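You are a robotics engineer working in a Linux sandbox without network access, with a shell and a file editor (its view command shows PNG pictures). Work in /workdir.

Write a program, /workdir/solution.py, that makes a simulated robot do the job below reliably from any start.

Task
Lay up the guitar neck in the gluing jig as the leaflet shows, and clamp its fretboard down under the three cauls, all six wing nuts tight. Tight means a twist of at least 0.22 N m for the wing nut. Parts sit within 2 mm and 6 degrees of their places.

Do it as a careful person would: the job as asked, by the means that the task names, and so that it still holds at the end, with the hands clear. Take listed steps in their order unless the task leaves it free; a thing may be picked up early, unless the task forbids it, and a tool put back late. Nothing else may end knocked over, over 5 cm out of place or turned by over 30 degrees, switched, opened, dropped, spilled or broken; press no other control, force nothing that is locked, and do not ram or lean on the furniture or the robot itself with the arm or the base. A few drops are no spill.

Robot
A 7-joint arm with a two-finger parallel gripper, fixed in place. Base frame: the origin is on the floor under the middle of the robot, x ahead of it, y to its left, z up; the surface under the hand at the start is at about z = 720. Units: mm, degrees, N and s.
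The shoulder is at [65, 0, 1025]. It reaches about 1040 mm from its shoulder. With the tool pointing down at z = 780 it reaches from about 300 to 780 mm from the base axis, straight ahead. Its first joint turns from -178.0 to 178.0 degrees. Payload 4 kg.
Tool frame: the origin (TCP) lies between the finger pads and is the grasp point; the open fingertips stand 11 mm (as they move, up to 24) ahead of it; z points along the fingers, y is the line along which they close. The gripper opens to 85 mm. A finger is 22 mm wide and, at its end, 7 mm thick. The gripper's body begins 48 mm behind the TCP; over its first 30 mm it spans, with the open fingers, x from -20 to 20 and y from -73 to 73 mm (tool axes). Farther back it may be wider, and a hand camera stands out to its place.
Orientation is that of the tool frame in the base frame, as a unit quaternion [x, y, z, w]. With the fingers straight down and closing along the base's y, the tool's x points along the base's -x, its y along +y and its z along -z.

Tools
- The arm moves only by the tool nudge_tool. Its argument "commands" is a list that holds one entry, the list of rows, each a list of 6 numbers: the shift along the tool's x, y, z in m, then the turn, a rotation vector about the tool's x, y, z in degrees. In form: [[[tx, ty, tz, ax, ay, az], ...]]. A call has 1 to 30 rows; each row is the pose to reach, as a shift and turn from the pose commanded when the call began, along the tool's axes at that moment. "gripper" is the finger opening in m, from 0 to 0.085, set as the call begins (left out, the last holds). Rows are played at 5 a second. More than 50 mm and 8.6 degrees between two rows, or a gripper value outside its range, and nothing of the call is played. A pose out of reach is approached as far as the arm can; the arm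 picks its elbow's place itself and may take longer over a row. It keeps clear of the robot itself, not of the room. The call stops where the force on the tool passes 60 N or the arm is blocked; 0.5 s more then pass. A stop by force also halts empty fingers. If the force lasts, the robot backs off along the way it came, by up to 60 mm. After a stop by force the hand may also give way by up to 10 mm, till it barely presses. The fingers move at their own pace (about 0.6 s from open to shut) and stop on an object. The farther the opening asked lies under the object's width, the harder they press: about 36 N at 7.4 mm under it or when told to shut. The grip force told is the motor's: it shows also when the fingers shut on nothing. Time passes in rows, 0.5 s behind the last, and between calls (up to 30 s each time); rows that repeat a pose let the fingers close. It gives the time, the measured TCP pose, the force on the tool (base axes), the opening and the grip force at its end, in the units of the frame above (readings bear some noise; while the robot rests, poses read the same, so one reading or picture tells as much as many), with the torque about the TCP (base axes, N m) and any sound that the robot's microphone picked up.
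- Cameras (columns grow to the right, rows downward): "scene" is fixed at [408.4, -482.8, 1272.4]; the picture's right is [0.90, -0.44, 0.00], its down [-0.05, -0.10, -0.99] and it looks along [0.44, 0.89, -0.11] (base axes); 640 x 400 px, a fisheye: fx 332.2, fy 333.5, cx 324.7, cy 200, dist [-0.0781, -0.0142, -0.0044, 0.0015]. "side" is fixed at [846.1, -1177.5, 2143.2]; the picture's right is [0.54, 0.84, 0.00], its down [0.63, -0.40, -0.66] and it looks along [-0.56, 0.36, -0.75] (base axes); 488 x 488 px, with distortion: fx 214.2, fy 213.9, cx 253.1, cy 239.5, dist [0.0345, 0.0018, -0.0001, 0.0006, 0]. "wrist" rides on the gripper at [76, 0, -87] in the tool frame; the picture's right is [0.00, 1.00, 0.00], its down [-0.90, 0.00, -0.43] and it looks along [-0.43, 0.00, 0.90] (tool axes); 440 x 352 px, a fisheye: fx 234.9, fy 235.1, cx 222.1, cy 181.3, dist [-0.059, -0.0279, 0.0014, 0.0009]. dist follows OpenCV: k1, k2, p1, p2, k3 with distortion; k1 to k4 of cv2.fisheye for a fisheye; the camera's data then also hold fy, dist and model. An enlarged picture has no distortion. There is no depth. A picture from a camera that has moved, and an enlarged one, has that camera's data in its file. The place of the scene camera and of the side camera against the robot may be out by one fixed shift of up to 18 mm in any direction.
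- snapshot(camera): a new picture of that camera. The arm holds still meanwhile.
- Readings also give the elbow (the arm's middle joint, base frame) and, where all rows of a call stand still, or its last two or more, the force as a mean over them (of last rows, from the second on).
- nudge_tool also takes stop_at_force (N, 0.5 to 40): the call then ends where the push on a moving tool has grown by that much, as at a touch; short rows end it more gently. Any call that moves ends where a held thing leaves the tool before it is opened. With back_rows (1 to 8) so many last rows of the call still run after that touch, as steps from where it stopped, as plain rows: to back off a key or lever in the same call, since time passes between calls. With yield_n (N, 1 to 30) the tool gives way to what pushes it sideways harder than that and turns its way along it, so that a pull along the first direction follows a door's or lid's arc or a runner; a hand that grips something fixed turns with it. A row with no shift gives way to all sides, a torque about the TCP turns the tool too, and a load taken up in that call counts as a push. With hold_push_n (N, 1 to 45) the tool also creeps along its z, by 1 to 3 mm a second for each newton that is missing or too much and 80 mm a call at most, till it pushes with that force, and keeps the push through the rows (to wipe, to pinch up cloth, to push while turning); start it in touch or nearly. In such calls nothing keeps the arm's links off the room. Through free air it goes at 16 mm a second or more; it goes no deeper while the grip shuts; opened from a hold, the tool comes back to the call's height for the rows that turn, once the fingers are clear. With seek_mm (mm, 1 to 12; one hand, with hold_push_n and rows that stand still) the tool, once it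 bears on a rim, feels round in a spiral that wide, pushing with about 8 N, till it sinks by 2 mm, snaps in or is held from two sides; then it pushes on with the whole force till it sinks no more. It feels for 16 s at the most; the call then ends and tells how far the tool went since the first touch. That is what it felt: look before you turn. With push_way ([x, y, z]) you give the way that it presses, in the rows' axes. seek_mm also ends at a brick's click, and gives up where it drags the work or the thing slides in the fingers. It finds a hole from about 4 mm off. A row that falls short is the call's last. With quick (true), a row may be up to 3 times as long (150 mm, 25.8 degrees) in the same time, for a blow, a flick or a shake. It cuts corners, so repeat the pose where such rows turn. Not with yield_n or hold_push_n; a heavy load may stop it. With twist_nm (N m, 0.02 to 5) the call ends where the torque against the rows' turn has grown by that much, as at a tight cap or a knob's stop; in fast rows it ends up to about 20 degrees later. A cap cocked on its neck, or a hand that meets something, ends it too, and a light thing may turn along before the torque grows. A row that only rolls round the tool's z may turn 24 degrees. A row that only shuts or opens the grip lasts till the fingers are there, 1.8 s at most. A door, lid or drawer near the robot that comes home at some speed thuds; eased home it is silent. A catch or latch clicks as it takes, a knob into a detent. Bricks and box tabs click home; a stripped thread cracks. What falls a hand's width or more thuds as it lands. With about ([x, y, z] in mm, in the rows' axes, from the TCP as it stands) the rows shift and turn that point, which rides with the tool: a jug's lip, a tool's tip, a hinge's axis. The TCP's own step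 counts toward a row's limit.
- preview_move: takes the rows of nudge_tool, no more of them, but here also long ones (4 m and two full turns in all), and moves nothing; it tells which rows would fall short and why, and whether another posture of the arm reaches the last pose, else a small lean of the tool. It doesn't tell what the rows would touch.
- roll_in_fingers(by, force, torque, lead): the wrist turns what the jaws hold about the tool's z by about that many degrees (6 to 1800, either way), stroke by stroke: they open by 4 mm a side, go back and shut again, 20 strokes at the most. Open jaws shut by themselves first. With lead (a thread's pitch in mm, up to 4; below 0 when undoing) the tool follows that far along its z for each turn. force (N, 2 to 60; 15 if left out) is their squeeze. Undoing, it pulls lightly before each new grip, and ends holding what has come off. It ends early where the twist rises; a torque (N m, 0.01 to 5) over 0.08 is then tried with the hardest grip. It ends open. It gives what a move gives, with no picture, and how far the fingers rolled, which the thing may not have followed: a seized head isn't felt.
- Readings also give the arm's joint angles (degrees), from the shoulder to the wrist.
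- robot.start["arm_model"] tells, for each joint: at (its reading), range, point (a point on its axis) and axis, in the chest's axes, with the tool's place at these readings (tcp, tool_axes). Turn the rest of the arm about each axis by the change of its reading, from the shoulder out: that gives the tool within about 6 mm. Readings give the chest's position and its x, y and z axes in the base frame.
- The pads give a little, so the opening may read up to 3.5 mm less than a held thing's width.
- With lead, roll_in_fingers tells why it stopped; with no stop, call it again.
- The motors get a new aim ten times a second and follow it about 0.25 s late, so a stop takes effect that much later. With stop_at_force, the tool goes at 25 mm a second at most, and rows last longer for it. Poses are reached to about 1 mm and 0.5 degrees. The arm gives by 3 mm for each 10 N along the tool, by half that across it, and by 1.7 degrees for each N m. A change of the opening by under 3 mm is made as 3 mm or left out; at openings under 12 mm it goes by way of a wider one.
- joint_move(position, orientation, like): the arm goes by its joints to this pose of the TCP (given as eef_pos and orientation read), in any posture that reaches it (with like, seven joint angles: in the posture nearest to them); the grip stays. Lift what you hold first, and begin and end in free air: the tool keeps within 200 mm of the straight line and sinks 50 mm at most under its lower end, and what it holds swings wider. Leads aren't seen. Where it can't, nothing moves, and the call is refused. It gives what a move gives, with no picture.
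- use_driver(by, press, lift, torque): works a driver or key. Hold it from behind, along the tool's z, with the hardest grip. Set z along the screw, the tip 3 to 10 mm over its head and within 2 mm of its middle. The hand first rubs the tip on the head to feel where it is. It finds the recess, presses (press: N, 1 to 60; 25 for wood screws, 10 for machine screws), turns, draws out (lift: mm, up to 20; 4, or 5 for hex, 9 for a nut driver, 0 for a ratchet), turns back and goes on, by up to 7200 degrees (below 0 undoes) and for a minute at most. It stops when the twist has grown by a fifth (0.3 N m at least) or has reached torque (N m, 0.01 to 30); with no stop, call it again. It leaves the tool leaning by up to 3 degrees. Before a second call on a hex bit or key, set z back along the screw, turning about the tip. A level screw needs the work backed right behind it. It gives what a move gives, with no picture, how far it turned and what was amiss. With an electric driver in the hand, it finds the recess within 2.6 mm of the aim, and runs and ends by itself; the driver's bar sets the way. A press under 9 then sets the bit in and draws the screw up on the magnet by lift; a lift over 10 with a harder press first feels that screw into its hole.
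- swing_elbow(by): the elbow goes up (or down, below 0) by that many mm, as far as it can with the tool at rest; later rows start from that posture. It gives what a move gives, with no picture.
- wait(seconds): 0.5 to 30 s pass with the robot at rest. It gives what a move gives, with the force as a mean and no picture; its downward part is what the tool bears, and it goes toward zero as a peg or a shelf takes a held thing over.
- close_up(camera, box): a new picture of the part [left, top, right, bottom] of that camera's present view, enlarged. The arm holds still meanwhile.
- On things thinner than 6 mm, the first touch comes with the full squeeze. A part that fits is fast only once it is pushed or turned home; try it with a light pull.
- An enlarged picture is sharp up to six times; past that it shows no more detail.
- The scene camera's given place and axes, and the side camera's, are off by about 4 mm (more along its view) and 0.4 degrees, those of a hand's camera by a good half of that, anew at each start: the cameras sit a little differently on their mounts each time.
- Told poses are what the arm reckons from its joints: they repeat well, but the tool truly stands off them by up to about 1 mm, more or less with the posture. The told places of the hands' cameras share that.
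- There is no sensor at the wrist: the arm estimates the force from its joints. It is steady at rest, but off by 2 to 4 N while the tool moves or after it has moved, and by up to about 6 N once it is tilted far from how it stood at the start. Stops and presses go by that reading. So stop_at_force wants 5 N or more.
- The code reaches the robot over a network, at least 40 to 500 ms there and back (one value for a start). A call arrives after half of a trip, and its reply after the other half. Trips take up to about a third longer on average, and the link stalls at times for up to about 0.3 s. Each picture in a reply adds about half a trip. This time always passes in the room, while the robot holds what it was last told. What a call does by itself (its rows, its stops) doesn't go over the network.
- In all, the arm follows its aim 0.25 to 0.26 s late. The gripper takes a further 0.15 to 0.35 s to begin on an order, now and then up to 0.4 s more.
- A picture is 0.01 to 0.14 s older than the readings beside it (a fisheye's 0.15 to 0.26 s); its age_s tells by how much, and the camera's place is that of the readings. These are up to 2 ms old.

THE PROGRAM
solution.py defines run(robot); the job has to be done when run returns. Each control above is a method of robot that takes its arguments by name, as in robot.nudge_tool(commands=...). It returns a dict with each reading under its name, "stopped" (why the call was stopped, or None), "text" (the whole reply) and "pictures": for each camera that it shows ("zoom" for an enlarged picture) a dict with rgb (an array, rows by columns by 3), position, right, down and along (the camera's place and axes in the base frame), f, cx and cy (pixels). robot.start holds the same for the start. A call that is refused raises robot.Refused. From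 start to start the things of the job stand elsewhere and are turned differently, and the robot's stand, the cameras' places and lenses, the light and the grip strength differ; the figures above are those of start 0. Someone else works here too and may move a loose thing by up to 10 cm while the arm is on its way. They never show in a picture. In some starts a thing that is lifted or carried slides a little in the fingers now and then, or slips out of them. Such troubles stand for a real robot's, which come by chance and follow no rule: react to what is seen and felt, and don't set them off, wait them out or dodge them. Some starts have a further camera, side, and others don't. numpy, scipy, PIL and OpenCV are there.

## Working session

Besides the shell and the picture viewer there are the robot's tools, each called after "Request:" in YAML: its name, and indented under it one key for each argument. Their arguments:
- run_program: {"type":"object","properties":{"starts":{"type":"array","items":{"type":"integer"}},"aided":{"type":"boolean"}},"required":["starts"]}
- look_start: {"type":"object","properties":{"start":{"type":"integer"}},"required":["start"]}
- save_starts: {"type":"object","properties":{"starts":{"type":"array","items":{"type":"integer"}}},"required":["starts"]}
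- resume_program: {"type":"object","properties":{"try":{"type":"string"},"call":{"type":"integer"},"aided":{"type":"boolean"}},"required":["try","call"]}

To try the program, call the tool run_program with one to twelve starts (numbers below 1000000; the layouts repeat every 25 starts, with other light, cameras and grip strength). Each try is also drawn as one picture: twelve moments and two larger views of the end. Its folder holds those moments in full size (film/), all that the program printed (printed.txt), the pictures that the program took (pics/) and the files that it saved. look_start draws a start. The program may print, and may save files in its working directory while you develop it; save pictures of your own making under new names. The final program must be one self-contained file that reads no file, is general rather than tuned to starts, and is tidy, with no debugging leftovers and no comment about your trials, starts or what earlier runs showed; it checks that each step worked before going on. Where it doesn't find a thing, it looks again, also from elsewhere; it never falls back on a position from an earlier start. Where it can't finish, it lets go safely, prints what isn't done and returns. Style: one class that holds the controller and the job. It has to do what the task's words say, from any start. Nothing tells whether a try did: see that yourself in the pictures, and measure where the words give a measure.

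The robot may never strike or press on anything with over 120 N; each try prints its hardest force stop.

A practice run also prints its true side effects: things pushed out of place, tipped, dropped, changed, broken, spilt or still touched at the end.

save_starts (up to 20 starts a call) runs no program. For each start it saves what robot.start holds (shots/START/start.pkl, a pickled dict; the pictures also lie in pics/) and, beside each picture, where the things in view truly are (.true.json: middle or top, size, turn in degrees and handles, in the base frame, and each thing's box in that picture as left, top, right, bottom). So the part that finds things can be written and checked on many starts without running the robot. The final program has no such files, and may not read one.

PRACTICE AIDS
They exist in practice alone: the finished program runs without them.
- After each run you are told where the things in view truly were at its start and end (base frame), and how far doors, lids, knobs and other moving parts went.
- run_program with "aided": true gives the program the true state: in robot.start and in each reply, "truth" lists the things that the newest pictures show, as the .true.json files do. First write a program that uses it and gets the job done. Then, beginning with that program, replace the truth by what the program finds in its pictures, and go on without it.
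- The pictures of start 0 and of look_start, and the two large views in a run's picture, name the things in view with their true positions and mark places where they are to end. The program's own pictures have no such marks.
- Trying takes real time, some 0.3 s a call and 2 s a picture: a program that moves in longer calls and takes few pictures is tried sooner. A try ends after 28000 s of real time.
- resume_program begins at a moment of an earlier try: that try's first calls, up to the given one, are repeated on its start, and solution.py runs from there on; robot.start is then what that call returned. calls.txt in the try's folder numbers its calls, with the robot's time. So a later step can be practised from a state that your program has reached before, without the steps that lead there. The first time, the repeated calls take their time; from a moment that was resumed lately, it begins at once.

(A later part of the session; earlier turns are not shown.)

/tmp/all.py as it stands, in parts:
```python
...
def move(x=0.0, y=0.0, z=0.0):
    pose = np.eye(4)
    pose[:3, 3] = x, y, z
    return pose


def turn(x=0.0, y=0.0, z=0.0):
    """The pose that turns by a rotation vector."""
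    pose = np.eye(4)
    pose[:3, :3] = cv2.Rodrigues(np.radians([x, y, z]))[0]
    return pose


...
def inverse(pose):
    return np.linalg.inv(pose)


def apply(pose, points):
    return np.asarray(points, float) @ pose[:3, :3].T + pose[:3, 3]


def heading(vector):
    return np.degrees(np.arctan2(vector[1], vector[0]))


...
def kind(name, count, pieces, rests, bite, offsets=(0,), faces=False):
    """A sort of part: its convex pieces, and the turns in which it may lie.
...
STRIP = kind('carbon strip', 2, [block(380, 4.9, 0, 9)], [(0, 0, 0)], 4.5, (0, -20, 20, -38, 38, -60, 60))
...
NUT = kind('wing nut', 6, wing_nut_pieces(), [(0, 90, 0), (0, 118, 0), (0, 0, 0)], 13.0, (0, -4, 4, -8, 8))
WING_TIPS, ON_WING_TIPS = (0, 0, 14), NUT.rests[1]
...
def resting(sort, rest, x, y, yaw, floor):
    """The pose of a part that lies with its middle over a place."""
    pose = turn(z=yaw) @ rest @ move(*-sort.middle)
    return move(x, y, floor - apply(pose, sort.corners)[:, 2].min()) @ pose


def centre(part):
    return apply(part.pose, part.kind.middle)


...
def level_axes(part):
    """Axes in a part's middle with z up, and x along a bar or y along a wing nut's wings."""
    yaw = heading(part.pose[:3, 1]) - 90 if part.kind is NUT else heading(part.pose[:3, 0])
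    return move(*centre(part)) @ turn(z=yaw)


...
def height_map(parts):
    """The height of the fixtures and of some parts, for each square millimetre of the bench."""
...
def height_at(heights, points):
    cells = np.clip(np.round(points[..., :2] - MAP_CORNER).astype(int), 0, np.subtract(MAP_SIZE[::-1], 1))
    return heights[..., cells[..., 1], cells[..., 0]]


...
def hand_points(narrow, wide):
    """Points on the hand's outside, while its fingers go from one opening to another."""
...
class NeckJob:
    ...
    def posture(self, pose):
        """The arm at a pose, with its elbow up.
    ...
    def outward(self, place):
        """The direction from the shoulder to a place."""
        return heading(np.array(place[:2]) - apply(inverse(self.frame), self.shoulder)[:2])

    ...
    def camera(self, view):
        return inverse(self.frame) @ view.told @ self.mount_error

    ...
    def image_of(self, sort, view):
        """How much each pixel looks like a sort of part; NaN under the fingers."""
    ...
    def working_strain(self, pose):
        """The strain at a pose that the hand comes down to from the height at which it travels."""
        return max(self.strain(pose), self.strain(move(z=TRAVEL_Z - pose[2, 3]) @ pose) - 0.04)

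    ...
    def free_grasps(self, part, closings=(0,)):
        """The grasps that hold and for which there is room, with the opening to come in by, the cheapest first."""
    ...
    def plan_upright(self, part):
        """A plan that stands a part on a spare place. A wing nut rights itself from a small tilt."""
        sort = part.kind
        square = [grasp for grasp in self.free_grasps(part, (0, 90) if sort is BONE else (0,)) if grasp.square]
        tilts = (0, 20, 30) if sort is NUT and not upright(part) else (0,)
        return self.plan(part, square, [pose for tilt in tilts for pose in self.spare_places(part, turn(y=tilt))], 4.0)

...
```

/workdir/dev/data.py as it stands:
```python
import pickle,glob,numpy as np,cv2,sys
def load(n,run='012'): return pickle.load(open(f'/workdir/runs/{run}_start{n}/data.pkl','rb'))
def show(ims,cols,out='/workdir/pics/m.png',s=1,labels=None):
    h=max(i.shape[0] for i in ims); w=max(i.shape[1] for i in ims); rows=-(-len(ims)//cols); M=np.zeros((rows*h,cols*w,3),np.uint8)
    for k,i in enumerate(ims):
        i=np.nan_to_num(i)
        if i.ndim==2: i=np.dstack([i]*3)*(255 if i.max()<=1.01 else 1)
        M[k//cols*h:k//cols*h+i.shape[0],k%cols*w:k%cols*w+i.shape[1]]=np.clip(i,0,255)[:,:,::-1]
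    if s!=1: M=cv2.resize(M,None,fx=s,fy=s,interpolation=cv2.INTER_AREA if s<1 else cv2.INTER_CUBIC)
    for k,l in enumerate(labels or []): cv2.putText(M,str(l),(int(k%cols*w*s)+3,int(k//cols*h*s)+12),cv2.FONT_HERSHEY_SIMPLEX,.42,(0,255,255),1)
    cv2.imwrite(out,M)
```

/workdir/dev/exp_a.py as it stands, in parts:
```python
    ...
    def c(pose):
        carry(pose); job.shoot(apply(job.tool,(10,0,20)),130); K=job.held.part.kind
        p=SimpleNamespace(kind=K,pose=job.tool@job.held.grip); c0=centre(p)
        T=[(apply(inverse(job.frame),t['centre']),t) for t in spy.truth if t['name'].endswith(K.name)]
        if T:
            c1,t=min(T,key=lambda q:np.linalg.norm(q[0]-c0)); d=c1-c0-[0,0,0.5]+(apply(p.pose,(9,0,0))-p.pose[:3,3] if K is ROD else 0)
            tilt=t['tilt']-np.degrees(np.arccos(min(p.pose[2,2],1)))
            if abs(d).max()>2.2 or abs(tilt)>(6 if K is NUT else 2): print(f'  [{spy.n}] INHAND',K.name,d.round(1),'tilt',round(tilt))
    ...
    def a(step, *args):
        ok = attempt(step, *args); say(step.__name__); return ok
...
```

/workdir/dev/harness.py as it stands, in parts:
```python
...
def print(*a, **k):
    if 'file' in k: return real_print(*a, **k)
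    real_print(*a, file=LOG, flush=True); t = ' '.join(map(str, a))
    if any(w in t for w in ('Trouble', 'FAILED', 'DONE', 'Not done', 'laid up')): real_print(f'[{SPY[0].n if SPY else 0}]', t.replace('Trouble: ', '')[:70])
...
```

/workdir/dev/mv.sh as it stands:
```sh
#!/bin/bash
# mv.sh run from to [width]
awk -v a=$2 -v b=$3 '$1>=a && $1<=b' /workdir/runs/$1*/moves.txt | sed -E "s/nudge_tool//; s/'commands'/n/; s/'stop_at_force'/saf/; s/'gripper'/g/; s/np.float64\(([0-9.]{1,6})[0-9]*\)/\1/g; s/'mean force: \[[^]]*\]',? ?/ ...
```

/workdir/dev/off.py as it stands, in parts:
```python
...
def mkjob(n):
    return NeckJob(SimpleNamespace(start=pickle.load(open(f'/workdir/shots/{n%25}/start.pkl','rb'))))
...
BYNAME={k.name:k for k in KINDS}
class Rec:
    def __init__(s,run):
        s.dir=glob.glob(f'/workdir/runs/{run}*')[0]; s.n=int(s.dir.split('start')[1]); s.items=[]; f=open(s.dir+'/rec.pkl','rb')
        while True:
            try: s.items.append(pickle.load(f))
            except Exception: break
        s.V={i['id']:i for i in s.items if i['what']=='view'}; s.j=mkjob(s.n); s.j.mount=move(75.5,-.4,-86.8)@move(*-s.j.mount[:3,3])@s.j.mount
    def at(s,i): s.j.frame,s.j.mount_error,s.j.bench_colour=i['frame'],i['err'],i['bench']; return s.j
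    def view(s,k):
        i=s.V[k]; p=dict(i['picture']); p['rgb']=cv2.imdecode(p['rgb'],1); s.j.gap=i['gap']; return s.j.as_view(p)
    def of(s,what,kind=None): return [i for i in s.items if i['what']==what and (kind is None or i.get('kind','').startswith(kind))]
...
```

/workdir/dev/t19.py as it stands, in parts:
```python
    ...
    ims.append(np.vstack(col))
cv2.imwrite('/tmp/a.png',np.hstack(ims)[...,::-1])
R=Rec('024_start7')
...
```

```bash
cd /workdir/dev; cat >> off.py <<'EOF'
def from_state(run,n=None):
    d=f'/workdir/runs/{run}'; st=int(run.split('start')[1])
    ns=sorted(int(f.split('state')[-1][:-4]) for f in glob.glob(d+'/state*.pkl')); n=n or ns[-1]
    S=pickle.load(open(f'{d}/state{n}.pkl','rb')); j=mkjob(st); vars(j).update(S[0])
    j.parts=[SimpleNamespace(**dict(p,kind=BYNAME[p['kind']])) for p in S[1]]; return j
EOF
sed -i "s|glob.glob(f'/workdir/runs/{run}\*')\[0\]|f'/workdir/runs/{run}'|" off.py
cat > t22.py <<'EOF'
from off import *
for run in ('026_start4','026_start0','026_start6'):
    j=from_state(run)
    for p in j.parts:
        if not p.placed:
            print(run,p.kind.name,centre(p),'yaw',heading(level_axes(p)[:3,0]),'out',j.outward(centre(p)),'tilt',np.degrees(np.arccos(p.pose[2,2])))
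    p=min([p for p in j.parts if not p.placed],key=lambda p:np.linalg.norm(centre(p)[:2]-[-75,-170]))
    G=j.free_grasps(p); print([(round(g.cost,1),round(np.degrees(np.arccos(-g.pose[2,2]))),g.offset,g.square) for g in G if g.square][:30])
    pl=j.plan_upright(p)
    if pl:
        q=pl.goal@inverse(p.pose)@pl.grasp.pose; print('cost',pl.cost,pl.grasp.cost,np.degrees(np.arccos(-pl.grasp.pose[2,2])),np.degrees(np.arccos(-q[2,2])),j.working_strain(q),j.posture(q))
    out=[]
    for yaw in range(0,360,30):
        p.pose=resting(NUT,ON_WING_TIPS,-75,-170,yaw,0); pl=j.plan_upright(p); out.append(f'{pl.cost:.1f}' if pl else '-')
    print(out, np.linalg.norm(apply(inverse(j.frame),j.shoulder)[:2]-[-75,-170]))
EOF
python3 t22.py
```

```text
026_start4 wing nut [-122.   -102.      7.25] yaw 20.0 out 106.77592255789834 tilt 90.0
026_start4 wing nut [ -75.56 -169.12    6.14] yaw 149.5853921208625 out 102.84806235753267 tilt 119.42697596479945
[(np.float64(1.1), 10, 0, np.True_), (np.float64(1.2), 20, 0, np.True_), (np.float64(1.3), 10, -4, np.True_), (np.float64(1.4), 10, 4, np.True_), (np.float64(1.5), 20, -4, np.True_), (np.float64(1.5), 10, 0, np.True_), (np.float64(1.6), 30, 0, np.True_), (np.float64(1.7), 20, 4, np.True_), (np.float64(1.7), 10, -4, np.True_), (np.float64(1.8), 10, 8, np.True_), (np.float64(1.8), 30, -4, np.True_), (np.float64(1.9), 10, 4, np.True_), (np.float64(1.9), 10, -8, np.True_), (np.float64(2.1), 20, 0, np.True_), (np.float64(2.3), 10, 8, np.True_), (np.float64(2.3), 10, -8, np.True_), (np.float64(2.3), 40, 0, np.True_), (np.float64(2.4), 20, -4, np.True_), (np.float64(2.7), 20, 4, np.True_), (np.float64(2.7), 30, 4, np.True_), (np.float64(2.8), 20, 8, np.True_), (np.float64(3.3), 40, -4, np.True_), (np.float64(3.5), 40, 4, np.True_), (np.float64(3.7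), 20, 8, np.True_)]
cost 4.765082315650782 2.3221544598324817 40.000000000000014 49.428807676593834 0.9916890927358856 [ 527.5    62.16   40.11   61.67  -37.72   70.25 -157.52]
['4.4', '4.3', '-', '6.5', '-', '4.7', '4.4', '4.6', '-', '-', '-', '-'] 365.23637688146744
026_start0 wing nut [-479.    -13.      7.25] yaw 40.0 out 129.63355255487485 tilt 90.0
026_start0 wing nut [ -75.57 -170.38    6.12] yaw -29.918471771885514 out 100.4471666457188 tilt 119.60604972780983
[(np.float64(0.8), 10, 0, np.True_), (np.float64(0.9), 0, 0, np.True_), (np.float64(0.9), 0, 0, np.True_), (np.float64(1.1), 20, 0, np.True_), (np.float64(1.1), 10, 4, np.True_), (np.float64(1.1), 0, -4, np.True_), (np.float64(1.1), 0, -4, np.True_), (np.float64(1.1), 10, -4, np.True_), (np.float64(1.2), 0, 4, np.True_), (np.float64(1.2), 0, 4, np.True_), (np.float64(1.3), 10, 0, np.True_), (np.float64(1.5), 30, 0, np.True_), (np.float64(1.5), 20, -4, np.True_), (np.float64(1.5), 0, -8, np.True_), (np.float64(1.5), 0, -8, np.True_), (np.float64(1.6), 20, 4, np.True_), (np.float64(1.6), 10, -8, np.True_), (np.float64(1.6), 10, 4, np.True_), (np.float64(1.6), 0, 8, np.True_), (np.float64(1.6), 0, 8, np.True_), (np.float64(1.6), 10, 8, np.True_), (np.float64(1.6), 10, -4, np.True_), (np.float64(1.9), 20, 0, np.True_), (np.float64(1.9), 30, -4, np.True_), (np.float64(2.0), 30, 4, np.True_), (np.float64(2.0), 20, -8, np.True_), (np.float64(2.1), 10, 8, np.True_), (np.float64(2.1), 10, -8, np.True_), (np.float64(2.1), 30, 0, np.True_), (np.float64(2.3), 20, -4, np.True_)]
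cost 4.582076984377561 2.0918837377318167 29.999999999999993 59.60650652242181 0.8537612085304186 [ 634.09   75.84   86.75   47.37  -40.29   90.9  -149.52]
['4.0', '3.9', '-', '3.9', '-', '4.0', '4.0', '4.2', '4.9', '-', '-', '4.5'] 431.539619690209
026_start6 wing nut [ -75.15 -169.59    6.1 ] yaw -30.284206672397353 out 100.22241970664187 tilt 119.4541678175926
[(np.float64(0.8), 10, 0, np.True_), (np.float64(0.8), 0, 0, np.True_), (np.float64(0.8), 0, 0, np.True_), (np.float64(1.1), 0, -4, np.True_), (np.float64(1.1), 0, -4, np.True_), (np.float64(1.1), 20, 0, np.True_), (np.float64(1.1), 10, 4, np.True_), (np.float64(1.1), 10, -4, np.True_), (np.float64(1.2), 0, 4, np.True_), (np.float64(1.2), 0, 4, np.True_), (np.float64(1.3), 10, 0, np.True_), (np.float64(1.5), 30, 0, np.True_), (np.float64(1.5), 20, -4, np.True_), (np.float64(1.5), 0, -8, np.True_), (np.float64(1.5), 0, -8, np.True_), (np.float64(1.6), 10, -8, np.True_), (np.float64(1.6), 20, 4, np.True_), (np.float64(1.6), 0, 8, np.True_), (np.float64(1.6), 0, 8, np.True_), (np.float64(1.6), 10, 8, np.True_), (np.float64(1.6), 10, 4, np.True_), (np.float64(1.6), 10, -4, np.True_), (np.float64(1.9), 20, 0, np.True_), (np.float64(1.9), 30, -4, np.True_), (np.float64(2.0), 30, 4, np.True_), (np.float64(2.0), 20, -8, np.True_), (np.float64(2.1), 10, 8, np.True_), (np.float64(2.1), 10, -8, np.True_), (np.float64(2.1), 30, 0, np.True_), (np.float64(2.3), 20, -4, np.True_)]
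cost 4.603167867840021 2.091464340706945 29.999999999999993 59.45432670976506 0.8801940491415228 [ 608.29   73.18   82.68   52.34  -42.98   85.38 -151.05]
['4.0', '3.9', '-', '3.9', '-', '4.0', '4.0', '4.2', '5.0', '-', '-', '4.5'] 436.85037773913103
```

```bash
cd /workdir/dev; cat > t23.py <<'EOF'
from off import *
# the life of the nuts: every settle and every take
for run in sys.argv[1:]:
    R=Rec(run); print(run); last=None
    for i in R.items:
        if i.get('kind')!='wing nut' or i['what'] not in('settle','fit'): continue
        if i['what']=='fit' and len(i['args'][1])!=3: continue
        P=i['result']; tilt=np.degrees(np.arccos(min(P[2,2],1))); roll=np.degrees(np.arcsin(P[2,1])); c=apply(P,NUT.middle)
        v=R.V[i['views'][0]]; T=[(np.linalg.norm(apply(inverse(i['frame']),t['centre'])-c),t) for t in v['truth'] if t['name']=='wing nut']
        t=min(T,key=lambda q:q[0]) if T else (0,{'tilt':-1})
        if i['what']=='settle': s=f"   [{i['call']}] seen {c.round(0)} t{tilt:.0f} r{roll:.0f} yaw {heading(P[:3,1])-90:.0f} true t{t[1]['tilt']} d{t[0]:.1f} sh {i['share']:.2f}"
        else:
            H=inverse(i['frame'])@v['tool']; s=f"[{i['call']}] TAKE lean {np.degrees(np.arccos(-H[2,2])):.0f} clo {np.degrees(np.arccos(abs((inverse(P)@H)[1,1]))):.0f}"
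        if tilt>20 and not (abs(tilt-119)<2 and last and abs(last-119)<2 and i['call']>760 and run[-1] in '046'): print(s)
        last=tilt
EOF
python3 t23.py 026_start7 026_start11 026_start0 | cut -c1-100
```

```text
026_start7
   [256] seen [-540. -272.    7.] t90 r0 yaw -73 true t90 d1.2 sh 0.97
[258] TAKE lean 0 clo 0
   [322] seen [-561. -144.    7.] t89 r2 yaw -9 true t90 d0.6 sh 0.97
[324] TAKE lean 10 clo 2
   [338] seen [ -78. -208.   10.] t70 r5 yaw -17 true t6 d7.7 sh 0.22
   [430] seen [-571. -197.    8.] t89 r-16 yaw -9 true t90 d1.3 sh 0.97
   [437] seen [-571. -201.    8.] t106 r13 yaw -12 true t104 d1.4 sh 0.94
[439] TAKE lean 10 clo 90
   [453] seen [ -73. -170.   10.] t94 r18 yaw 35 true t90 d3.0 sh 0.38
   [453] seen [ -71. -173.    9.] t92 r17 yaw 59 true t90 d1.8 sh 0.90
   [460] seen [ -76. -170.    8.] t91 r-18 yaw 61 true t90 d1.7 sh 0.82
   [460] seen [ -76. -170.    8.] t91 r-18 yaw 61 true t90 d1.7 sh 0.82
[462] TAKE lean 0 clo 34
   [476] seen [ -73. -171.   13.] t23 r16 yaw 41 true t90 d14.0 sh 0.19
   [476] seen [ -68. -160.    7.] t92 r17 yaw -242 true t90 d1.6 sh 0.99
   [483] seen [ -72. -163.    8.] t91 r-17 yaw -241 true t90 d1.8 sh 0.98
[485] TAKE lean 0 clo 34
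   [500] seen [ -91. -166.    9.] t90 r20 yaw -97 true t90 d1.7 sh 0.78
   [507] seen [ -86. -167.   10.] t89 r-11 yaw -99 true t90 d2.3 sh 0.79
   [507] seen [ -86. -167.   10.] t89 r-11 yaw -99 true t90 d2.3 sh 0.79
   [529] seen [ -86. -167.    9.] t89 r-16 yaw -98 true t90 d2.4 sh 0.90
   [536] seen [ -91. -166.    9.] t90 r18 yaw -98 true t90 d2.1 sh 0.95
[540] TAKE lean 0 clo 35
   [555] seen [ -70. -170.    9.] t124 r-0 yaw -255 true t90 d14.4 sh 0.21
   [555] seen [ -74. -185.    8.] t88 r-18 yaw -161 true t90 d1.2 sh 0.85
   [562] seen [ -76. -181.    8.] t105 r11 yaw -161 true t104 d1.3 sh 1.00
[564] TAKE lean 10 clo 90
   [580] seen [ -75. -169.    4.] t94 r-13 yaw -269 true t90 d7.1 sh 0.29
   [580] seen [ -70. -167.    9.] t91 r18 yaw -237 true t90 d1.4 sh 0.98
   [587] seen [ -74. -170.    9.] t91 r-17 yaw -236 true t90 d1.8 sh 0.98
[589] TAKE lean 0 clo 34
   [604] seen [ -78. -163.   11.] t99 r9 yaw 26 true t90 d16.0 sh 0.18
   [604] seen [ -94. -163.    9.] t90 r19 yaw -97 true t90 d1.4 sh 0.83
   [611] seen [ -89. -164.    8.] t89 r-15 yaw -97 true t90 d1.5 sh 0.93
   [633] seen [ -89. -164.    8.] t89 r-15 yaw -97 true t90 d1.9 sh 0.93
   [641] seen [ -94. -163.    8.] t90 r19 yaw -97 true t90 d1.6 sh 0.89
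[645] TAKE lean 0 clo 35
   [660] seen [ -71. -173.   12.] t125 r-18 yaw -256 true t90 d15.1 sh 0.22
   [660] seen [ -73. -188.    7.] t89 r-15 yaw -166 true t90 d1.6 sh 0.91
   [667] seen [ -77. -188.    7.] t119 r-1 yaw -164 true t118 d0.9 sh 0.97
[669] TAKE lean 30 clo 2
   [683] seen [ -71. -128.    2.] t121 r-4 yaw -181 true t0 d10.3 sh 0.31
   [734] seen [-458.   57.    8.] t90 r0 yaw -152 true t90 d1.6 sh 1.00
[737] TAKE lean 20 clo 0
   [751] seen [-123. -171.    3.] t120 r-3 yaw -180 true t0 d9.7 sh 0.30
   [839] seen [-375. -271.    8.] t89 r1 yaw -151 true t90 d1.2 sh 0.93
[841] TAKE lean 20 clo 1
   [856] seen [-121. -173.    5.] t120 r2 yaw -182 true t0 d7.8 sh 0.31
   [908] seen [-343. -104.    8.] t89 r-18 yaw 10 true t90 d1.3 sh 0.98
   [915] seen [-341. -107.    7.] t105 r12 yaw 6 true t104 d1.2 sh 0.84
   [915] seen [-341. -107.    7.] t105 r12 yaw 6 true t104 d1.2 sh 0.83
[917] TAKE lean 0 clo 90
   [931] seen [ -72. -171.    9.] t107 r12 yaw -1 true t90 d3.4 sh 0.27
   [931] seen [ -71. -175.    8.] t92 r15 yaw 31 true t90 d1.5 sh 0.89
   [938] seen [ -73. -172.    8.] t90 r-18 yaw 32 true t90 d1.0 sh 0.97
[941] TAKE lean 0 clo 35
   [955] seen [ -73. -167.   13.] t28 r-28 yaw 69 true t90 d7.6 sh 0.28
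   [955] seen [ -72. -162.    8.] t92 r18 yaw -249 true t90 d1.5 sh 0.97
   [962] seen [ -77. -164.    8.] t91 r-16 yaw -248 true t90 d1.7 sh 0.93
[964] TAKE lean 0 clo 33
   [978] seen [ -78. -162.   12.] t100 r20 yaw 24 true t90 d16.6 sh 0.17
   [978] seen [ -94. -163.    9.] t89 r19 yaw -97 true t90 d1.5 sh 0.85
   [985] seen [ -89. -163.    8.] t89 r-18 yaw -97 true t90 d1.0 sh 0.96
   [1007] seen [ -89. -163.    9.] t89 r-15 yaw -97 true t90 d1.8 sh 0.90
   [1014] seen [ -94. -162.    8.] t89 r18 yaw -97 true t90 d1.5 sh 0.95
[1018] TAKE lean 0 clo 35
   [1033] seen [ -77. -170.    6.] t91 r-4 yaw -240 true t118 d11.9 sh 0.16
   [1033] seen [ -81. -183.    7.] t119 r-1 yaw -140 true t118 d1.4 sh 0.94
[1035] TAKE lean 10 clo 2
   [1049] seen [ -74. -171.    7.] t120 r0 yaw -179 true t118 d1.3 sh 0.98
[1051] TAKE lean 40 clo 1
   [1065] seen [ -71. -128.    2.] t120 r-3 yaw -180 true t0 d10.3 sh 0.31
026_start11
   [217] seen [-307. -100.    8.] t91 r1 yaw -86 true t90 d1.4 sh 1.00
[219] TAKE lean 10 clo 1
   [233] seen [ -71. -170.    2.] t122 r1 yaw -150 true t0 d10.0 sh 0.31
   [279] seen [-506. -232.    8.] t90 r-0 yaw -50 true t90 d1.3 sh 0.97
[281] TAKE lean 10 clo 0
   [295] seen [ -77. -210.    9.] t67 r8 yaw 4 true t9 d5.8 sh 0.22
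   [399] seen [-406. -154.    8.] t90 r-1 yaw -250 true t90 d1.2 sh 0.99
[401] TAKE lean 0 clo 1
   [418] seen [ -77. -133.   10.] t27 r26 yaw 11 true t0 d12.5 sh 0.09
   [467] seen [-564.  -78.    6.] t90 r-1 yaw -67 true t90 d1.0 sh 0.99
[469] TAKE lean 30 clo 1
   [483] seen [ -80. -207.    0.] t172 r2 yaw -30 true t7 d10.9 sh 0.62
   [576] seen [-477.   61.    7.] t90 r0 yaw -53 true t90 d1.2 sh 0.99
[578] TAKE lean 30 clo 0
   [592] seen [ -79. -168.    9.] t63 r-13 yaw -32 true t0 d5.9 sh 0.23
   [641] seen [-343. -216.    7.] t90 r18 yaw -209 true t90 d1.6 sh 0.98
   [648] seen [-339. -215.    7.] t91 r18 yaw -203 true t90 d1.1 sh 1.00
[650] TAKE lean 0 clo 35
   [664] seen [ -79. -167.    3.] t110 r6 yaw -203 true t118 d7.5 sh 0.21
   [664] seen [ -86. -171.    6.] t119 r0 yaw -252 true t118 d0.9 sh 0.99
[666] TAKE lean 30 clo 1
   [682] seen [ -29. -131.    8.] t66 r14 yaw 5 true t0 d5.1 sh 0.22
026_start0
   [268] seen [-319. -104.    8.] t90 r0 yaw -119 true t90 d1.0 sh 0.93
[270] TAKE lean 10 clo 0
   [332] seen [-483. -224.    8.] t89 r1 yaw -77 true t90 d1.0 sh 0.97
[334] TAKE lean 10 clo 1
   [348] seen [ -30. -207.    8.] t64 r12 yaw -27 true t0 d5.1 sh 0.24
   [439] seen [-490. -127.    9.] t92 r1 yaw -62 true t90 d1.6 sh 0.96
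[441] TAKE lean 10 clo 1
   [455] seen [-130. -210.    9.] t62 r12 yaw -1 true t8 d5.5 sh 0.24
   [505] seen [-564. -108.   10.] t95 r1 yaw -69 true t90 d2.0 sh 0.96
[507] TAKE lean 20 clo 2
   [608] seen [-309.  -72.    9.] t89 r-20 yaw -88 true t90 d1.1 sh 1.00
   [615] seen [-313.  -72.    7.] t91 r18 yaw -88 true t90 d0.9 sh 1.00
[617] TAKE lean 0 clo 17
   [631] seen [ -66. -164.    9.] t89 r18 yaw -152 true t90 d1.8 sh 0.90
   [638] seen [ -63. -168.    8.] t91 r-18 yaw -152 true t90 d0.3 sh 0.97
[640] TAKE lean 0 clo 35
   [654] seen [ -83. -165.   10.] t94 r-3 yaw 76 true t90 d17.4 sh 0.12
   [654] seen [ -90. -180.    7.] t89 r18 yaw -35 true t90 d0.4 sh 0.99
   [661] seen [ -86. -180.    6.] t120 r-0 yaw -33 true t118 d1.2 sh 1.00
[663] TAKE lean 10 clo 0
   [689] seen [ -82. -182.    6.] t119 r0 yaw -34 true t118 d0.8 sh 1.00
[691] TAKE lean 10 clo 0
   [705] seen [ -75. -170.    6.] t119 r-1 yaw -30 true t118 d1.2 sh 1.00
[707] TAKE lean 10 clo 2
   [722] seen [ -75. -171.    6.] t119 r1 yaw -30 true t118 d0.2 sh 0.99
[724] TAKE lean 10 clo 1
   [738] seen [ -75. -170.    6.] t120 r-0 yaw -32 true t118 d0.9 sh 1.00
[740] TAKE lean 10 clo 0
   [754] seen [ -75. -170.    6.] t119 r-0 yaw -30 true t118 d0.8 sh 1.00
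[756] TAKE lean 10 clo 0
```

```bash
cd /workdir/dev; for r in 3 8 9 4; do echo "-- $r"; ./mv.sh 026_start$r/ 48 60 230; done 2>&1 | cut -c1-230 | grep -v 'No such' | head -60; sed -n 1,12p ../runs/026_start3/log.txt
```

```text
-- 3
-- 8
-- 9
-- 4
== measure_up call 29 t=64.3
  [49] settle truss rod at [ -65.5 -164.4   16.9] tilt 2 share 0.91 score 0.83
   along 4 0.74
Trouble: the truss rod slipped out of the fingers.
  [81] settle truss rod at [ 6.9 -0.2 38. ] tilt 0 share 1.00 score 0.82
  [101] settle truss rod at [ 6.4 -0.1 35.7] tilt 0 share 1.00 score 0.83
  [121] settle truss rod at [ 6.8 -0.1 39.5] tilt 0 share 1.00 score 0.82
Trouble: the fingers did not shut on the truss rod.
  [147] settle truss rod at [ 6.6 -0.2 33.2] tilt 0 share 1.00 score 0.85
  [167] settle truss rod at [ 6.6 -0.1 34.8] tilt 0 share 1.00 score 0.83
  [187] settle truss rod at [ 6.2 -0.2 34.7] tilt 0 share 1.00 score 0.83
  [207] settle truss rod at [ 6.4 -0.1 30.2] tilt 0 share 1.00 score 0.85
```

```bash
cd /workdir/dev; sed -i 's|runs/$1\*/moves|runs/$1/moves|' mv.sh; for r in 3 8 4; do echo "-- $r"; ./mv.sh 026_start$r 50 60 260; done 2>&1 | sed -E 's/ \[[-0-9]+,[-0-9]+,[-0-9]+,[-0-9]+,[-0-9]+,[-0-9]+,[-0-9]+\]//' | cut -c1-210
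```

```text
-- 3
50 116.8  {n: 13,g: 0.0202} p [-88.9,-164.5,70.0] F [-0.9,-1.0,2.3] T [0.06,-0.31,0.09] gap 20.3 0.0
52 119.3  {n: 6,saf: 12} p [-88.5,-163.7,38.5] F [0.2,-0.4,2.9] T [0.01,-0.01,0.11] gap 20.3 0.0
53 120.5  {n: 1,g: 0.0} p [-88.5,-163.6,38.6] F [-0.2,-0.6,2.7] T [0.02,-0.12,0.04] gap 6.1 31.5
54 122.0  {n: 4} p [-88.8,-163.6,63.2] F [0.6,-3.1,-2.1] T [0.27,0.06,-0.02] gap 6.1 31.3
55 125.3  {n: 13} p [-20.1,0.0,85.3] F [1.3,-0.8,1.3] T [-0.04,0.13,0.2] gap 6.1 31.0
57 131.7  {n: 28,saf: 25} p [-20.3,0.2,77.7] F [0.7,-0.7,0.4] T [-0.05,0.08,0.17] gap 6.1 31.1
58 133.5  {n: 6,saf: 25} p [-14.0,0.2,77.6] F [0.8,5.2,0.1] T [-0.33,0.04,-0.03] gap 6.1 30.6
59 140.1  {n: 28,saf: 25} p [-16.1,0.2,65.5] F [0.7,-0.3,2.6] T [-0.01,0.09,0.1] gap 0.0 25.5 stopped in row 28: the held thing left the tool; the commanded pose is now the measured one ['stopped in row 28: the
60 141.3  {n: 1,g: 0.01} p [-16.2,0.3,65.9] F [0.5,0.2,3.1] T [-0.07,0.08,0.07] gap 10.1 0.0
-- 8
50 129.3  {n: 6,saf: 12} p [-88.5,-164.0,38.6] F [0.7,-0.6,1.2] T [0.3,-0.11,0.29] gap 19.6 0.0
51 130.7  {n: 1,g: 0.0} p [-88.6,-163.9,38.7] F [0.9,-0.5,1.4] T [0.26,-0.09,0.27] gap 5.9 36.0
52 132.4  {n: 4} p [-89.2,-163.5,63.1] F [0.1,-0.1,-2.6] T [0.11,0.01,-0.15] gap 5.9 35.4
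53 136.0  {n: 13} p [-20.9,0.1,86.9] F [0.7,-0.9,-2.1] T [0.32,0.24,-0.05] gap 5.9 35.8
55 143.0  {n: 28,saf: 25} p [-20.7,0.3,77.5] F [1.0,-0.3,-1.2] T [0.28,0.4,-0.08] gap 5.9 35.6
56 145.1  {n: 6,saf: 25} p [-13.8,-0.1,78.0] F [0.8,4.5,-1.5] T [-0.01,0.1,0.05] gap 5.9 35.6
57 149.6  {n: 28,saf: 25} p [-15.5,-0.2,66.3] F [1.1,-0.1,-0.9] T [-0.14,0.19,-0.04] gap 0.0 29.6 stopped in row 20: the held thing left the tool; the commanded pose is now the measured one ['stopped in row 20:
58 151.1  {n: 1,g: 0.01} p [-15.4,-0.1,66.2] F [1.2,0.1,-0.7] T [-0.16,0.2,-0.03] gap 9.9 0.0
59 153.0  {n: 5} p [-15.2,-0.3,106.9] F [0.4,0.6,-1.0] T [-0.08,-0.11,-0.16] gap 9.9 0.0
60 156.9  {n: 15,g: 0.085} p [290.9,-69.7,241.0] F [1.2,-1.2,-1.2] T [0.25,0.2,-0.12] gap 84.7 0.1
-- 4
50 123.9  {n: 11,g: 0.085} p [123.6,-202.3,136.3] F [-0.4,1.4,0.0] T [-0.09,0.19,0.06] gap 85.0 0.0
52 129.3  {n: 15,g: 0.0202} p [-89.5,-164.0,70.4] F [0.8,0.9,0.2] T [-0.12,0.17,0.08] gap 20.3 0.0
54 132.1  {n: 6,saf: 12} p [-89.0,-164.2,37.9] F [0.7,2.2,-0.4] T [-0.43,0.29,0.12] gap 20.3 0.1
55 133.4  {n: 1,g: 0.0} p [-89.0,-164.1,37.9] F [0.9,2.2,-0.4] T [-0.47,0.28,0.11] gap 5.9 32.7
56 135.0  {n: 4} p [-88.9,-164.1,63.7] F [0.8,-0.2,-0.9] T [0.04,0.09,0.01] gap 5.9 33.3
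57 138.3  {n: 13} p [-21.1,0.1,85.0] F [-0.2,1.4,-1.5] T [-0.18,0.04,0.21] gap 5.9 33.3
59 145.0  {n: 28,saf: 25} p [-20.8,0.1,76.2] F [0.8,0.7,-1.6] T [-0.22,0.29,-0.02] gap 5.9 33.0
60 146.9  {n: 6,saf: 25} p [-14.2,0.0,76.9] F [0.4,4.9,-1.6] T [-0.04,0.25,-0.18] gap 5.9 33.0
```

```bash
cd /workdir/dev; cat > t24.py <<'EOF'
from off import *
R=Rec('026_start2'); ims=[]
for i in R.of('view'):
    if 95<i['call']<112:
        j=R.at(i); v=R.view(i['id']); c=j.camera(v)[:3,3]; print(i['id'],i['call'],c, v.picture['rgb'].shape)
        if c[1]>-100 and -300<c[0]<100:
            ims.append(v.picture['rgb']); ims.append(np.repeat((np.nan_to_num(j.image_of(STRIP,v))*255).astype(np.uint8)[...,None],3,2))
im=np.vstack([np.hstack(ims[k:k+2]) for k in range(0,len(ims),2)]); cv2.imwrite('/tmp/a.png',im[...,::-1])
EOF
python3 t24.py; grep -n -B1 -A8 'Trouble: the carbon' ../runs/026_start2/log.txt ../runs/026_start0/log.txt | cut -c1-130
```

```text
29 99 [288.87  -9.5  344.56] (440, 440, 3)
30 101 [  8.08  -9.27 344.59] (440, 440, 3)
31 103 [-251.27  -10.48  344.72] (440, 440, 3)
32 105 [-510.86  -12.32  344.66] (440, 440, 3)
33 107 [-511.55 -200.46  344.97] (440, 440, 3)
34 109 [-251.21 -200.42  345.15] (440, 440, 3)
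35 111 [   8.87 -141.47  339.97] (440, 440, 3)
../runs/026_start2/log.txt-12-  [90] settle carbon strip at [ -75.2 -129.9   10.3] tilt 0 share 0.88 score 0.57
../runs/026_start2/log.txt:13:Trouble: the carbon strip slipped out of the fingers.
../runs/026_start2/log.txt-14-  [117] settle carbon strip at [ -74.7 -128.1   11. ] tilt 0 share 0.89 score 0.60
../runs/026_start2/log.txt-15-  [124] INHAND carbon strip [ 0.6 -0.5  1. ] tilt 4
../runs/026_start2/log.txt-16-   along 4 0.5
../runs/026_start2/log.txt-17-   short 0.55
../runs/026_start2/log.txt-18-   feel [40.4 40.3]
../runs/026_start2/log.txt-19-== lay_in_channel call 135 t=309.1
../runs/026_start2/log.txt-20-  [139] settle fretboard at [ -75.1 -220.     9.7] tilt 0 share 1.00 score 0.89
../runs/026_start2/log.txt-21-   feel [46.2 46.1]
--
../runs/026_start0/log.txt-7-  [70] settle carbon strip at [-74.6 -95.9  10.6] tilt 1 share 0.92 score 0.61
../runs/026_start0/log.txt:8:Trouble: the carbon strip slipped out of the fingers.
../runs/026_start0/log.txt-9-  [97] settle carbon strip at [-74.5 -95.9  10.5] tilt 0 share 0.88 score 0.60
../runs/026_start0/log.txt-10-   along 4 0.25
../runs/026_start0/log.txt-11-   short 0.9
../runs/026_start0/log.txt-12-   feel [40.  39.7]
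../runs/026_start0/log.txt-13-== lay_in_channel call 115 t=259.0
../runs/026_start0/log.txt-14-  [119] settle carbon strip at [ -74.9 -129.8   11.6] tilt 1 share 0.92 score 0.64
../runs/026_start0/log.txt-15-   along 4 0.57
../runs/026_start0/log.txt-16-   short 0.7
```

View /tmp/a.png

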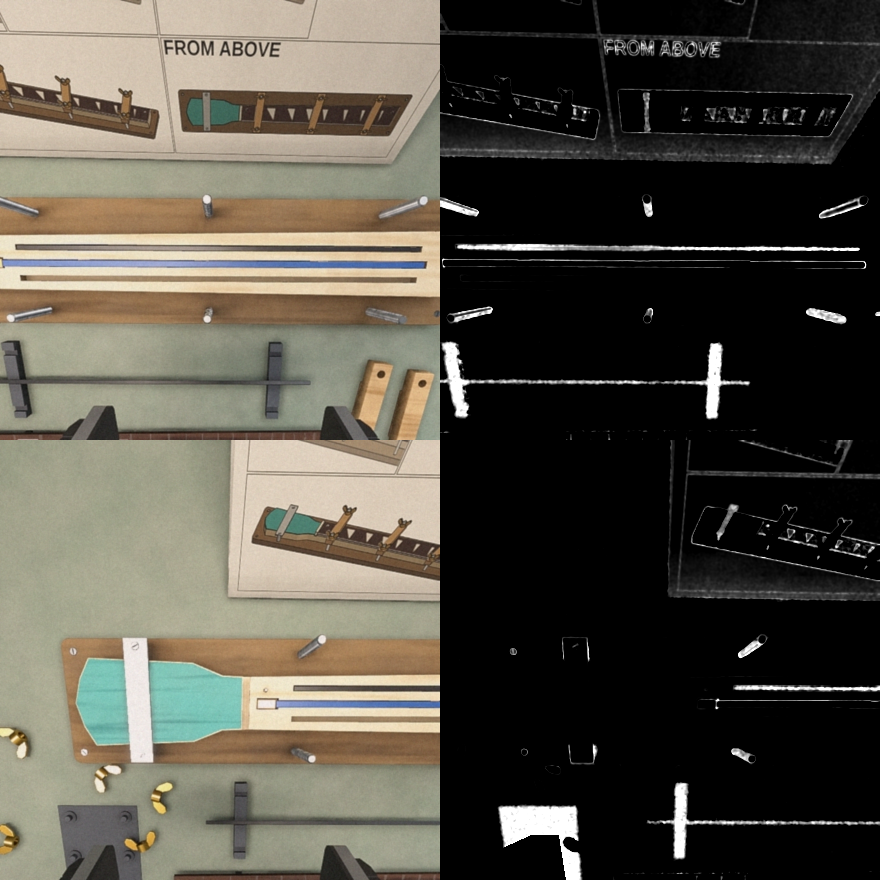

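```bash
cd /workdir/dev; ./mv.sh 026_start2 678 686 260; echo; ./mv.sh 026_start7 1160 1176 300; grep -n -B6 -A8 'slid off' ../runs/026_start7/log.txt | cut -c1-150
```

```text
678 1521.0  {n: 4} p [-388.0,-94.0,51.8] F [2.9,-1.6,-1.8] T [0.39,-0.15,0.47] gap 12.0 25.3 [108,68,2,64,56,63,-124]
679 1527.9  {n: 30} p [-76.1,-153.4,66.8] F [0.9,-1.5,-0.8] T [0.23,0.26,-0.31] gap 10.4 24.3 [17,83,-61,64,18,88,68]
680 1529.5  {n: 5} p [-53.4,-155.8,46.0] F [6.2,-1.1,12.2] T [0.15,0.64,-0.22] gap 10.4 25.0 [8,89,-65,68,19,82,82]
681 1532.4 swing_elbow {'by': 200} p [-54.2,-155.7,45.3] F [4.8,-1.2,11.2] T [0.51,0.64,-0.57] gap 10.4 24.3 [29,71,-8,69,-32,87,120] None ['out of reach,approached as far as the arm can: row 1']
682 1533.6  {n: 3} p [-54.0,-153.7,44.3] F [9.6,0.0,17.2] T [0.62,0.71,-0.49] gap 10.4 24.9 [29,72,-8,69,-32,87,120]
683 1534.8  {n: 3} p [-53.9,-155.5,43.8] F [9.4,0.9,20.7] T [0.42,0.73,-0.56] gap 10.4 24.9 [29,72,-8,69,-32,87,120]
684 1536.1  {n: 3} p [-53.2,-156.6,42.8] F [10.1,0.3,22.2] T [0.47,0.65,-0.54] gap 10.4 24.7 [29,72,-8,69,-32,87,120]
685 1537.7  {n: 5} p [-55.9,-162.3,70.4] F [2.3,-1.1,-0.7] T [-0.03,0.1,-0.25] gap 10.4 24.5 [30,67,-7,72,-32,87,119]
686 1546.2  {n: 30} p [-366.4,-99.4,84.8] F [3.6,-0.8,-2.2] T [0.29,-0.14,0.58] gap 10.4 25.2 [109,66,10,58,40,70,-100]

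1160 2790.4  {n: 4} p [-0.6,47.8,116.4] F [-2.0,-0.5,1.3] T [0.16,-0.16,0.03] gap 19.6 0.1 [24,65,4,35,-4,80,73]
1161 2792.6  {n: 8,g: 0.019} p [169.9,-47.5,112.9] F [-0.6,-1.1,-0.1] T [0.13,-0.05,0.01] gap 19.6 0.1 [7,66,0,34,0,80,102]
1162 2794.2  {n: 5,g: 0.019} p [169.8,-47.4,91.7] F [-0.9,-1.2,1.6] T [0.17,0.02,0.01] gap 19.6 0.1 [7,67,0,36,0,77,102]
1163 2796.6  {n: 24,'twist_nm': 0.6} p [169.6,-45.6,91.8] F [1.0,-1.8,1.1] T [0.19,0.05,0.47] gap 21.6 9.9 [9,67,6,36,-6,77,63] stopped in row 9: the torque grew by the amount asked; the commanded pose is now the measured one ['stopped in row 9: the torque grew by the amount asked; the commanded pos
1164 2798.0  {n: 2} p [169.2,-45.3,91.7] F [-0.1,-1.9,0.0] T [0.29,0.15,-0.01] gap 18.8 0.1 [9,67,5,36,-4,77,70] stopped in row 2: the held thing left the tool; the commanded pose is now the measured one ['stopped in row 2: the held thing left the tool; the commanded pose is now the measured one']
1165 2799.4  {n: 4} p [169.2,-45.4,116.8] F [-1.3,-0.3,-0.1] T [0.03,-0.12,0.0] gap 18.8 0.0 [8,66,4,34,-4,80,70]
1166 2801.3  {n: 6,g: 0.019} p [166.9,44.0,116.8] F [0.2,-2.2,1.7] T [0.33,0.34,0.02] gap 18.8 0.1 [12,68,3,29,-3,71,76]
1167 2802.9  {n: 5,g: 0.019} p [167.8,44.2,95.6] F [-0.1,-1.6,1.1] T [0.27,0.37,0.14] gap 18.8 0.1 [12,69,3,31,-3,68,76]
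1168 2810.8  {n: 24,'twist_nm': 0.6} p [148.0,46.6,91.6] F [-22.4,9.5,1.7] T [0.49,0.32,0.36] gap 19.6 0.1 [17,69,19,32,-21,69,-51]
1169 2812.9  {n: 1,g: 0.0296} p [147.2,44.3,90.9] F [-5.1,-3.9,3.0] T [0.45,0.2,0.06] gap 30.4 0.0 [17,69,19,32,-21,70,-52]
1170 2815.1  {n: 5} p [147.6,39.2,95.5] F [-3.1,-1.6,2.6] T [0.28,0.2,0.08] gap 30.4 0.1 [16,71,19,27,-20,76,-52] stopped in row 5: the arm was blocked (hand on something outside); the commanded pose is now the measured one ['stops so far: 1','stopped in row 5: the arm was blocked (hand on something
1171 2816.2  {n: 1,g: 0.0404} p [147.9,37.8,91.9] F [-4.9,-3.5,0.3] T [0.34,0.3,0.13] gap 41.2 0.1 [16,72,19,27,-20,76,-52] None ['stops so far: 1']
1172 2817.8  {n: 5} p [148.9,39.4,132.9] F [-0.1,-1.2,1.9] T [0.24,0.18,-0.18] gap 40.4 0.1 [16,70,19,22,-20,81,-53] None ['stops so far: 1']
1173 2823.1  {n: 23,g: 0.019} p [169.4,-47.6,112.6] F [-0.3,-1.5,0.7] T [0.27,0.14,0.06] gap 19.6 0.1 [7,66,-1,35,1,80,98] None ['stops so far: 1']
1174 2824.7  {n: 5,g: 0.019} p [170.0,-46.8,91.5] F [0.9,-0.3,0.5] T [0.18,0.21,0.09] gap 19.6 0.0 [7,67,-1,36,1,77,98] None ['stops so far: 1']
1175 2827.0  {n: 24,'twist_nm': 0.6} p [169.8,-45.8,92.2] F [-0.2,-1.3,-0.1] T [0.01,0.09,0.39] gap 21.6 9.4 [9,67,7,36,-7,77,60] stopped in row 9: the torque grew by the amount asked; the commanded pose is now the measured one ['stops so far: 1','stopped in row 9: the torque grew by the amount aske
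1176 2828.0  {n: 2} p [169.3,-45.5,92.0] F [-0.3,-1.6,0.0] T [-0.09,0.0,-0.05] gap 17.2 3.5 [9,67,6,36,-5,77,68] None ['stops so far: 1']
150-== tighten call 1150 t=2771.8
151-   stroke 1 True 0.75 23.2 16.1 [ 0.8 -0.6 -0.5] 64.8
152-   stroke 6 True 0.3 21.1 10.7 [ 1.  -0.7 -0.1] 64.5
153-== tighten call 1160 t=2790.4
154-   stroke 3 True 0.47 21.6 9.9 [ 0.9 -1.2 -0.1] 64.7
155-   stroke 98 False 0.36 19.6 0.1 [ -9.  -18.3   2.1] 64.8
156:Trouble: the fingers slid off a wing nut.
157-Trouble: the hand was held back as it rose.
158-   stroke 3 True 0.39 21.6 9.4 [ 0.8 -0.9 -0.5] 64.7
159-   not astride [  2.9   0.1 -12.5  -0.4   0.3  23.2]
160-   not astride [  1.6   0.5  -4.9   0.4   0.1 -38.6]
161-   stroke 26 True 0.47 22.8 14.1 [ 0.7  1.9 -1.1] 64.7
162-   stroke 3 True 0.43 21.6 10.0 [ 0.7 -1.4 -0.2] 64.7
163-   stroke 4 True 0.26 22.1 9.6 [-1.8  4.1 -1. ] 64.7
164-== tighten call 1200 t=2872.8
```

```bash
cd /workdir/dev; sed -n '676,686p' ../runs/026_start2/calls.txt | cut -c1-200; cat > t25.py <<'EOF'
from off import *
j=from_state('026_start2'); m=j.robot.start['arm_model']; ch=np.array(j.robot.start['chest position'])
def fk(q):
    T=np.eye(4); P=[]
    for a,a0,p,ax in zip(q,m['at'],m['point'],m['axis']):
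        P.append(apply(T,p)); T=T@move(*p)@turn(*np.array(ax)*(a-a0))@move(*-np.array(p))
    t=move(*m['tcp']); t[:3,:3]=np.array(m['tool_axes']).T
    return inverse(j.frame)@move(*ch)@T@t,[apply(inverse(j.frame),p+ch) for p in P]
T,P=fk([29,72,-8,69,-32,87,120]); print(T,np.array(P))
H=apply(T,hand_points(10,10)); h=height_map([p for p in j.parts if p.placed]); c=H[:,2]-height_at(h,H); k=np.argsort(c)[:5]; print(H[k],c[k],hand_points(10,10)[k])
R=Rec('026_start2')
for i in R.items:
    if 660<i['call']<700 and i['what'] in('settle','fit'): print(i['call'],i['what'],apply(i['result'],NUT.middle),i['result'][2,:3])
EOF
python3 t25.py; ./mv.sh 026_start2 670 678 200
```

```text
676 1518.2 s nudge_tool
677 1519.6 s nudge_tool
678 1521.0 s nudge_tool
679 1527.9 s nudge_tool
680 1529.5 s nudge_tool
681 1532.4 s swing_elbow
682 1533.6 s nudge_tool
683 1534.8 s nudge_tool
684 1536.1 s nudge_tool
685 1537.7 s nudge_tool
686 1546.2 s nudge_tool
[[  -0.63   -0.26   -0.73  -53.63]
 [   0.18    0.87   -0.46 -156.65]
 [   0.76   -0.42   -0.5    40.84]
 [   0.      0.      0.      1.  ]] [[  47.03 -597.86  177.02]
 [  52.27 -599.29  305.42]
 [ 114.02 -408.89  370.36]
 [ 163.55 -215.17  436.26]
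 [ 167.65  -80.79  276.81]
 [ 172.77  -13.06  195.48]
 [  50.14  -90.7   111.88]]
[[ -67.5  -160.17   15.57]
 [ -67.5  -160.17   15.57]
 [ -68.69 -158.84   16.09]
 [ -68.69 -158.84   16.09]
 [ -66.84 -162.34   16.63]] [15.57 15.57 16.09 16.09 16.63] [[-11.    11.25  24.4 ]
 [-11.    11.25  24.4 ]
 [ -9.62  12.5   24.4 ]
 [ -9.62  12.5   24.4 ]
 [-11.     8.75  24.4 ]]
672 settle [-376.37  -76.75    8.79] [-1.    0.04 -0.04]
672 fit [-376.47  -76.85    7.03] [-1.    0.04 -0.04]
674 fit [-375.24  -76.89    7.03] [-1.    0.04 -0.04]
671 1497.3  {n: 13,g: 0.085} p [-266.7,-58.4,77.1] F [1.9,-1.2,0.5] T [0.34,0.19,0.12] gap 85.2 0.0 [47,60,-34,72,6,48,76]
673 1514.4  {n: 28,g: 0.0251} p [-388.9,-94.0,60.5] F [3.2,-1.9,-0.6] T [0.29,0.13,0.92] gap 25.2 0.1 [108,67,4,65,55,63,-123]
675 1517.2  {n: 8,saf: 18.0} p [-388.3,-93.9,26.1] F [3.5,-0.6,0.1] T [0.06,-0.03,0.78] gap 24.8 0.0 [108,71,2,64,57,62,-126]
676 1518.2  {n: 2} p [-388.3,-93.9,26.2] F [3.3,-0.7,0.2] T [0.06,-0.04,0.79] gap 24.8 0.0 [108,71,2,64,57,62,-126]
677 1519.6  {n: 1,g: 0.0} p [-388.3,-93.9,26.3] F [3.4,-0.5,0.3] T [0.04,-0.03,0.77] gap 12.0 25.2 [108,71,2,64,57,62,-126]
678 1521.0  {n: 4} p [-388.0,-94.0,51.8] F [2.9,-1.6,-1.8] T [0.39,-0.15,0.47] gap 12.0 25.3 [108,68,2,64,56,63,-124]
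```

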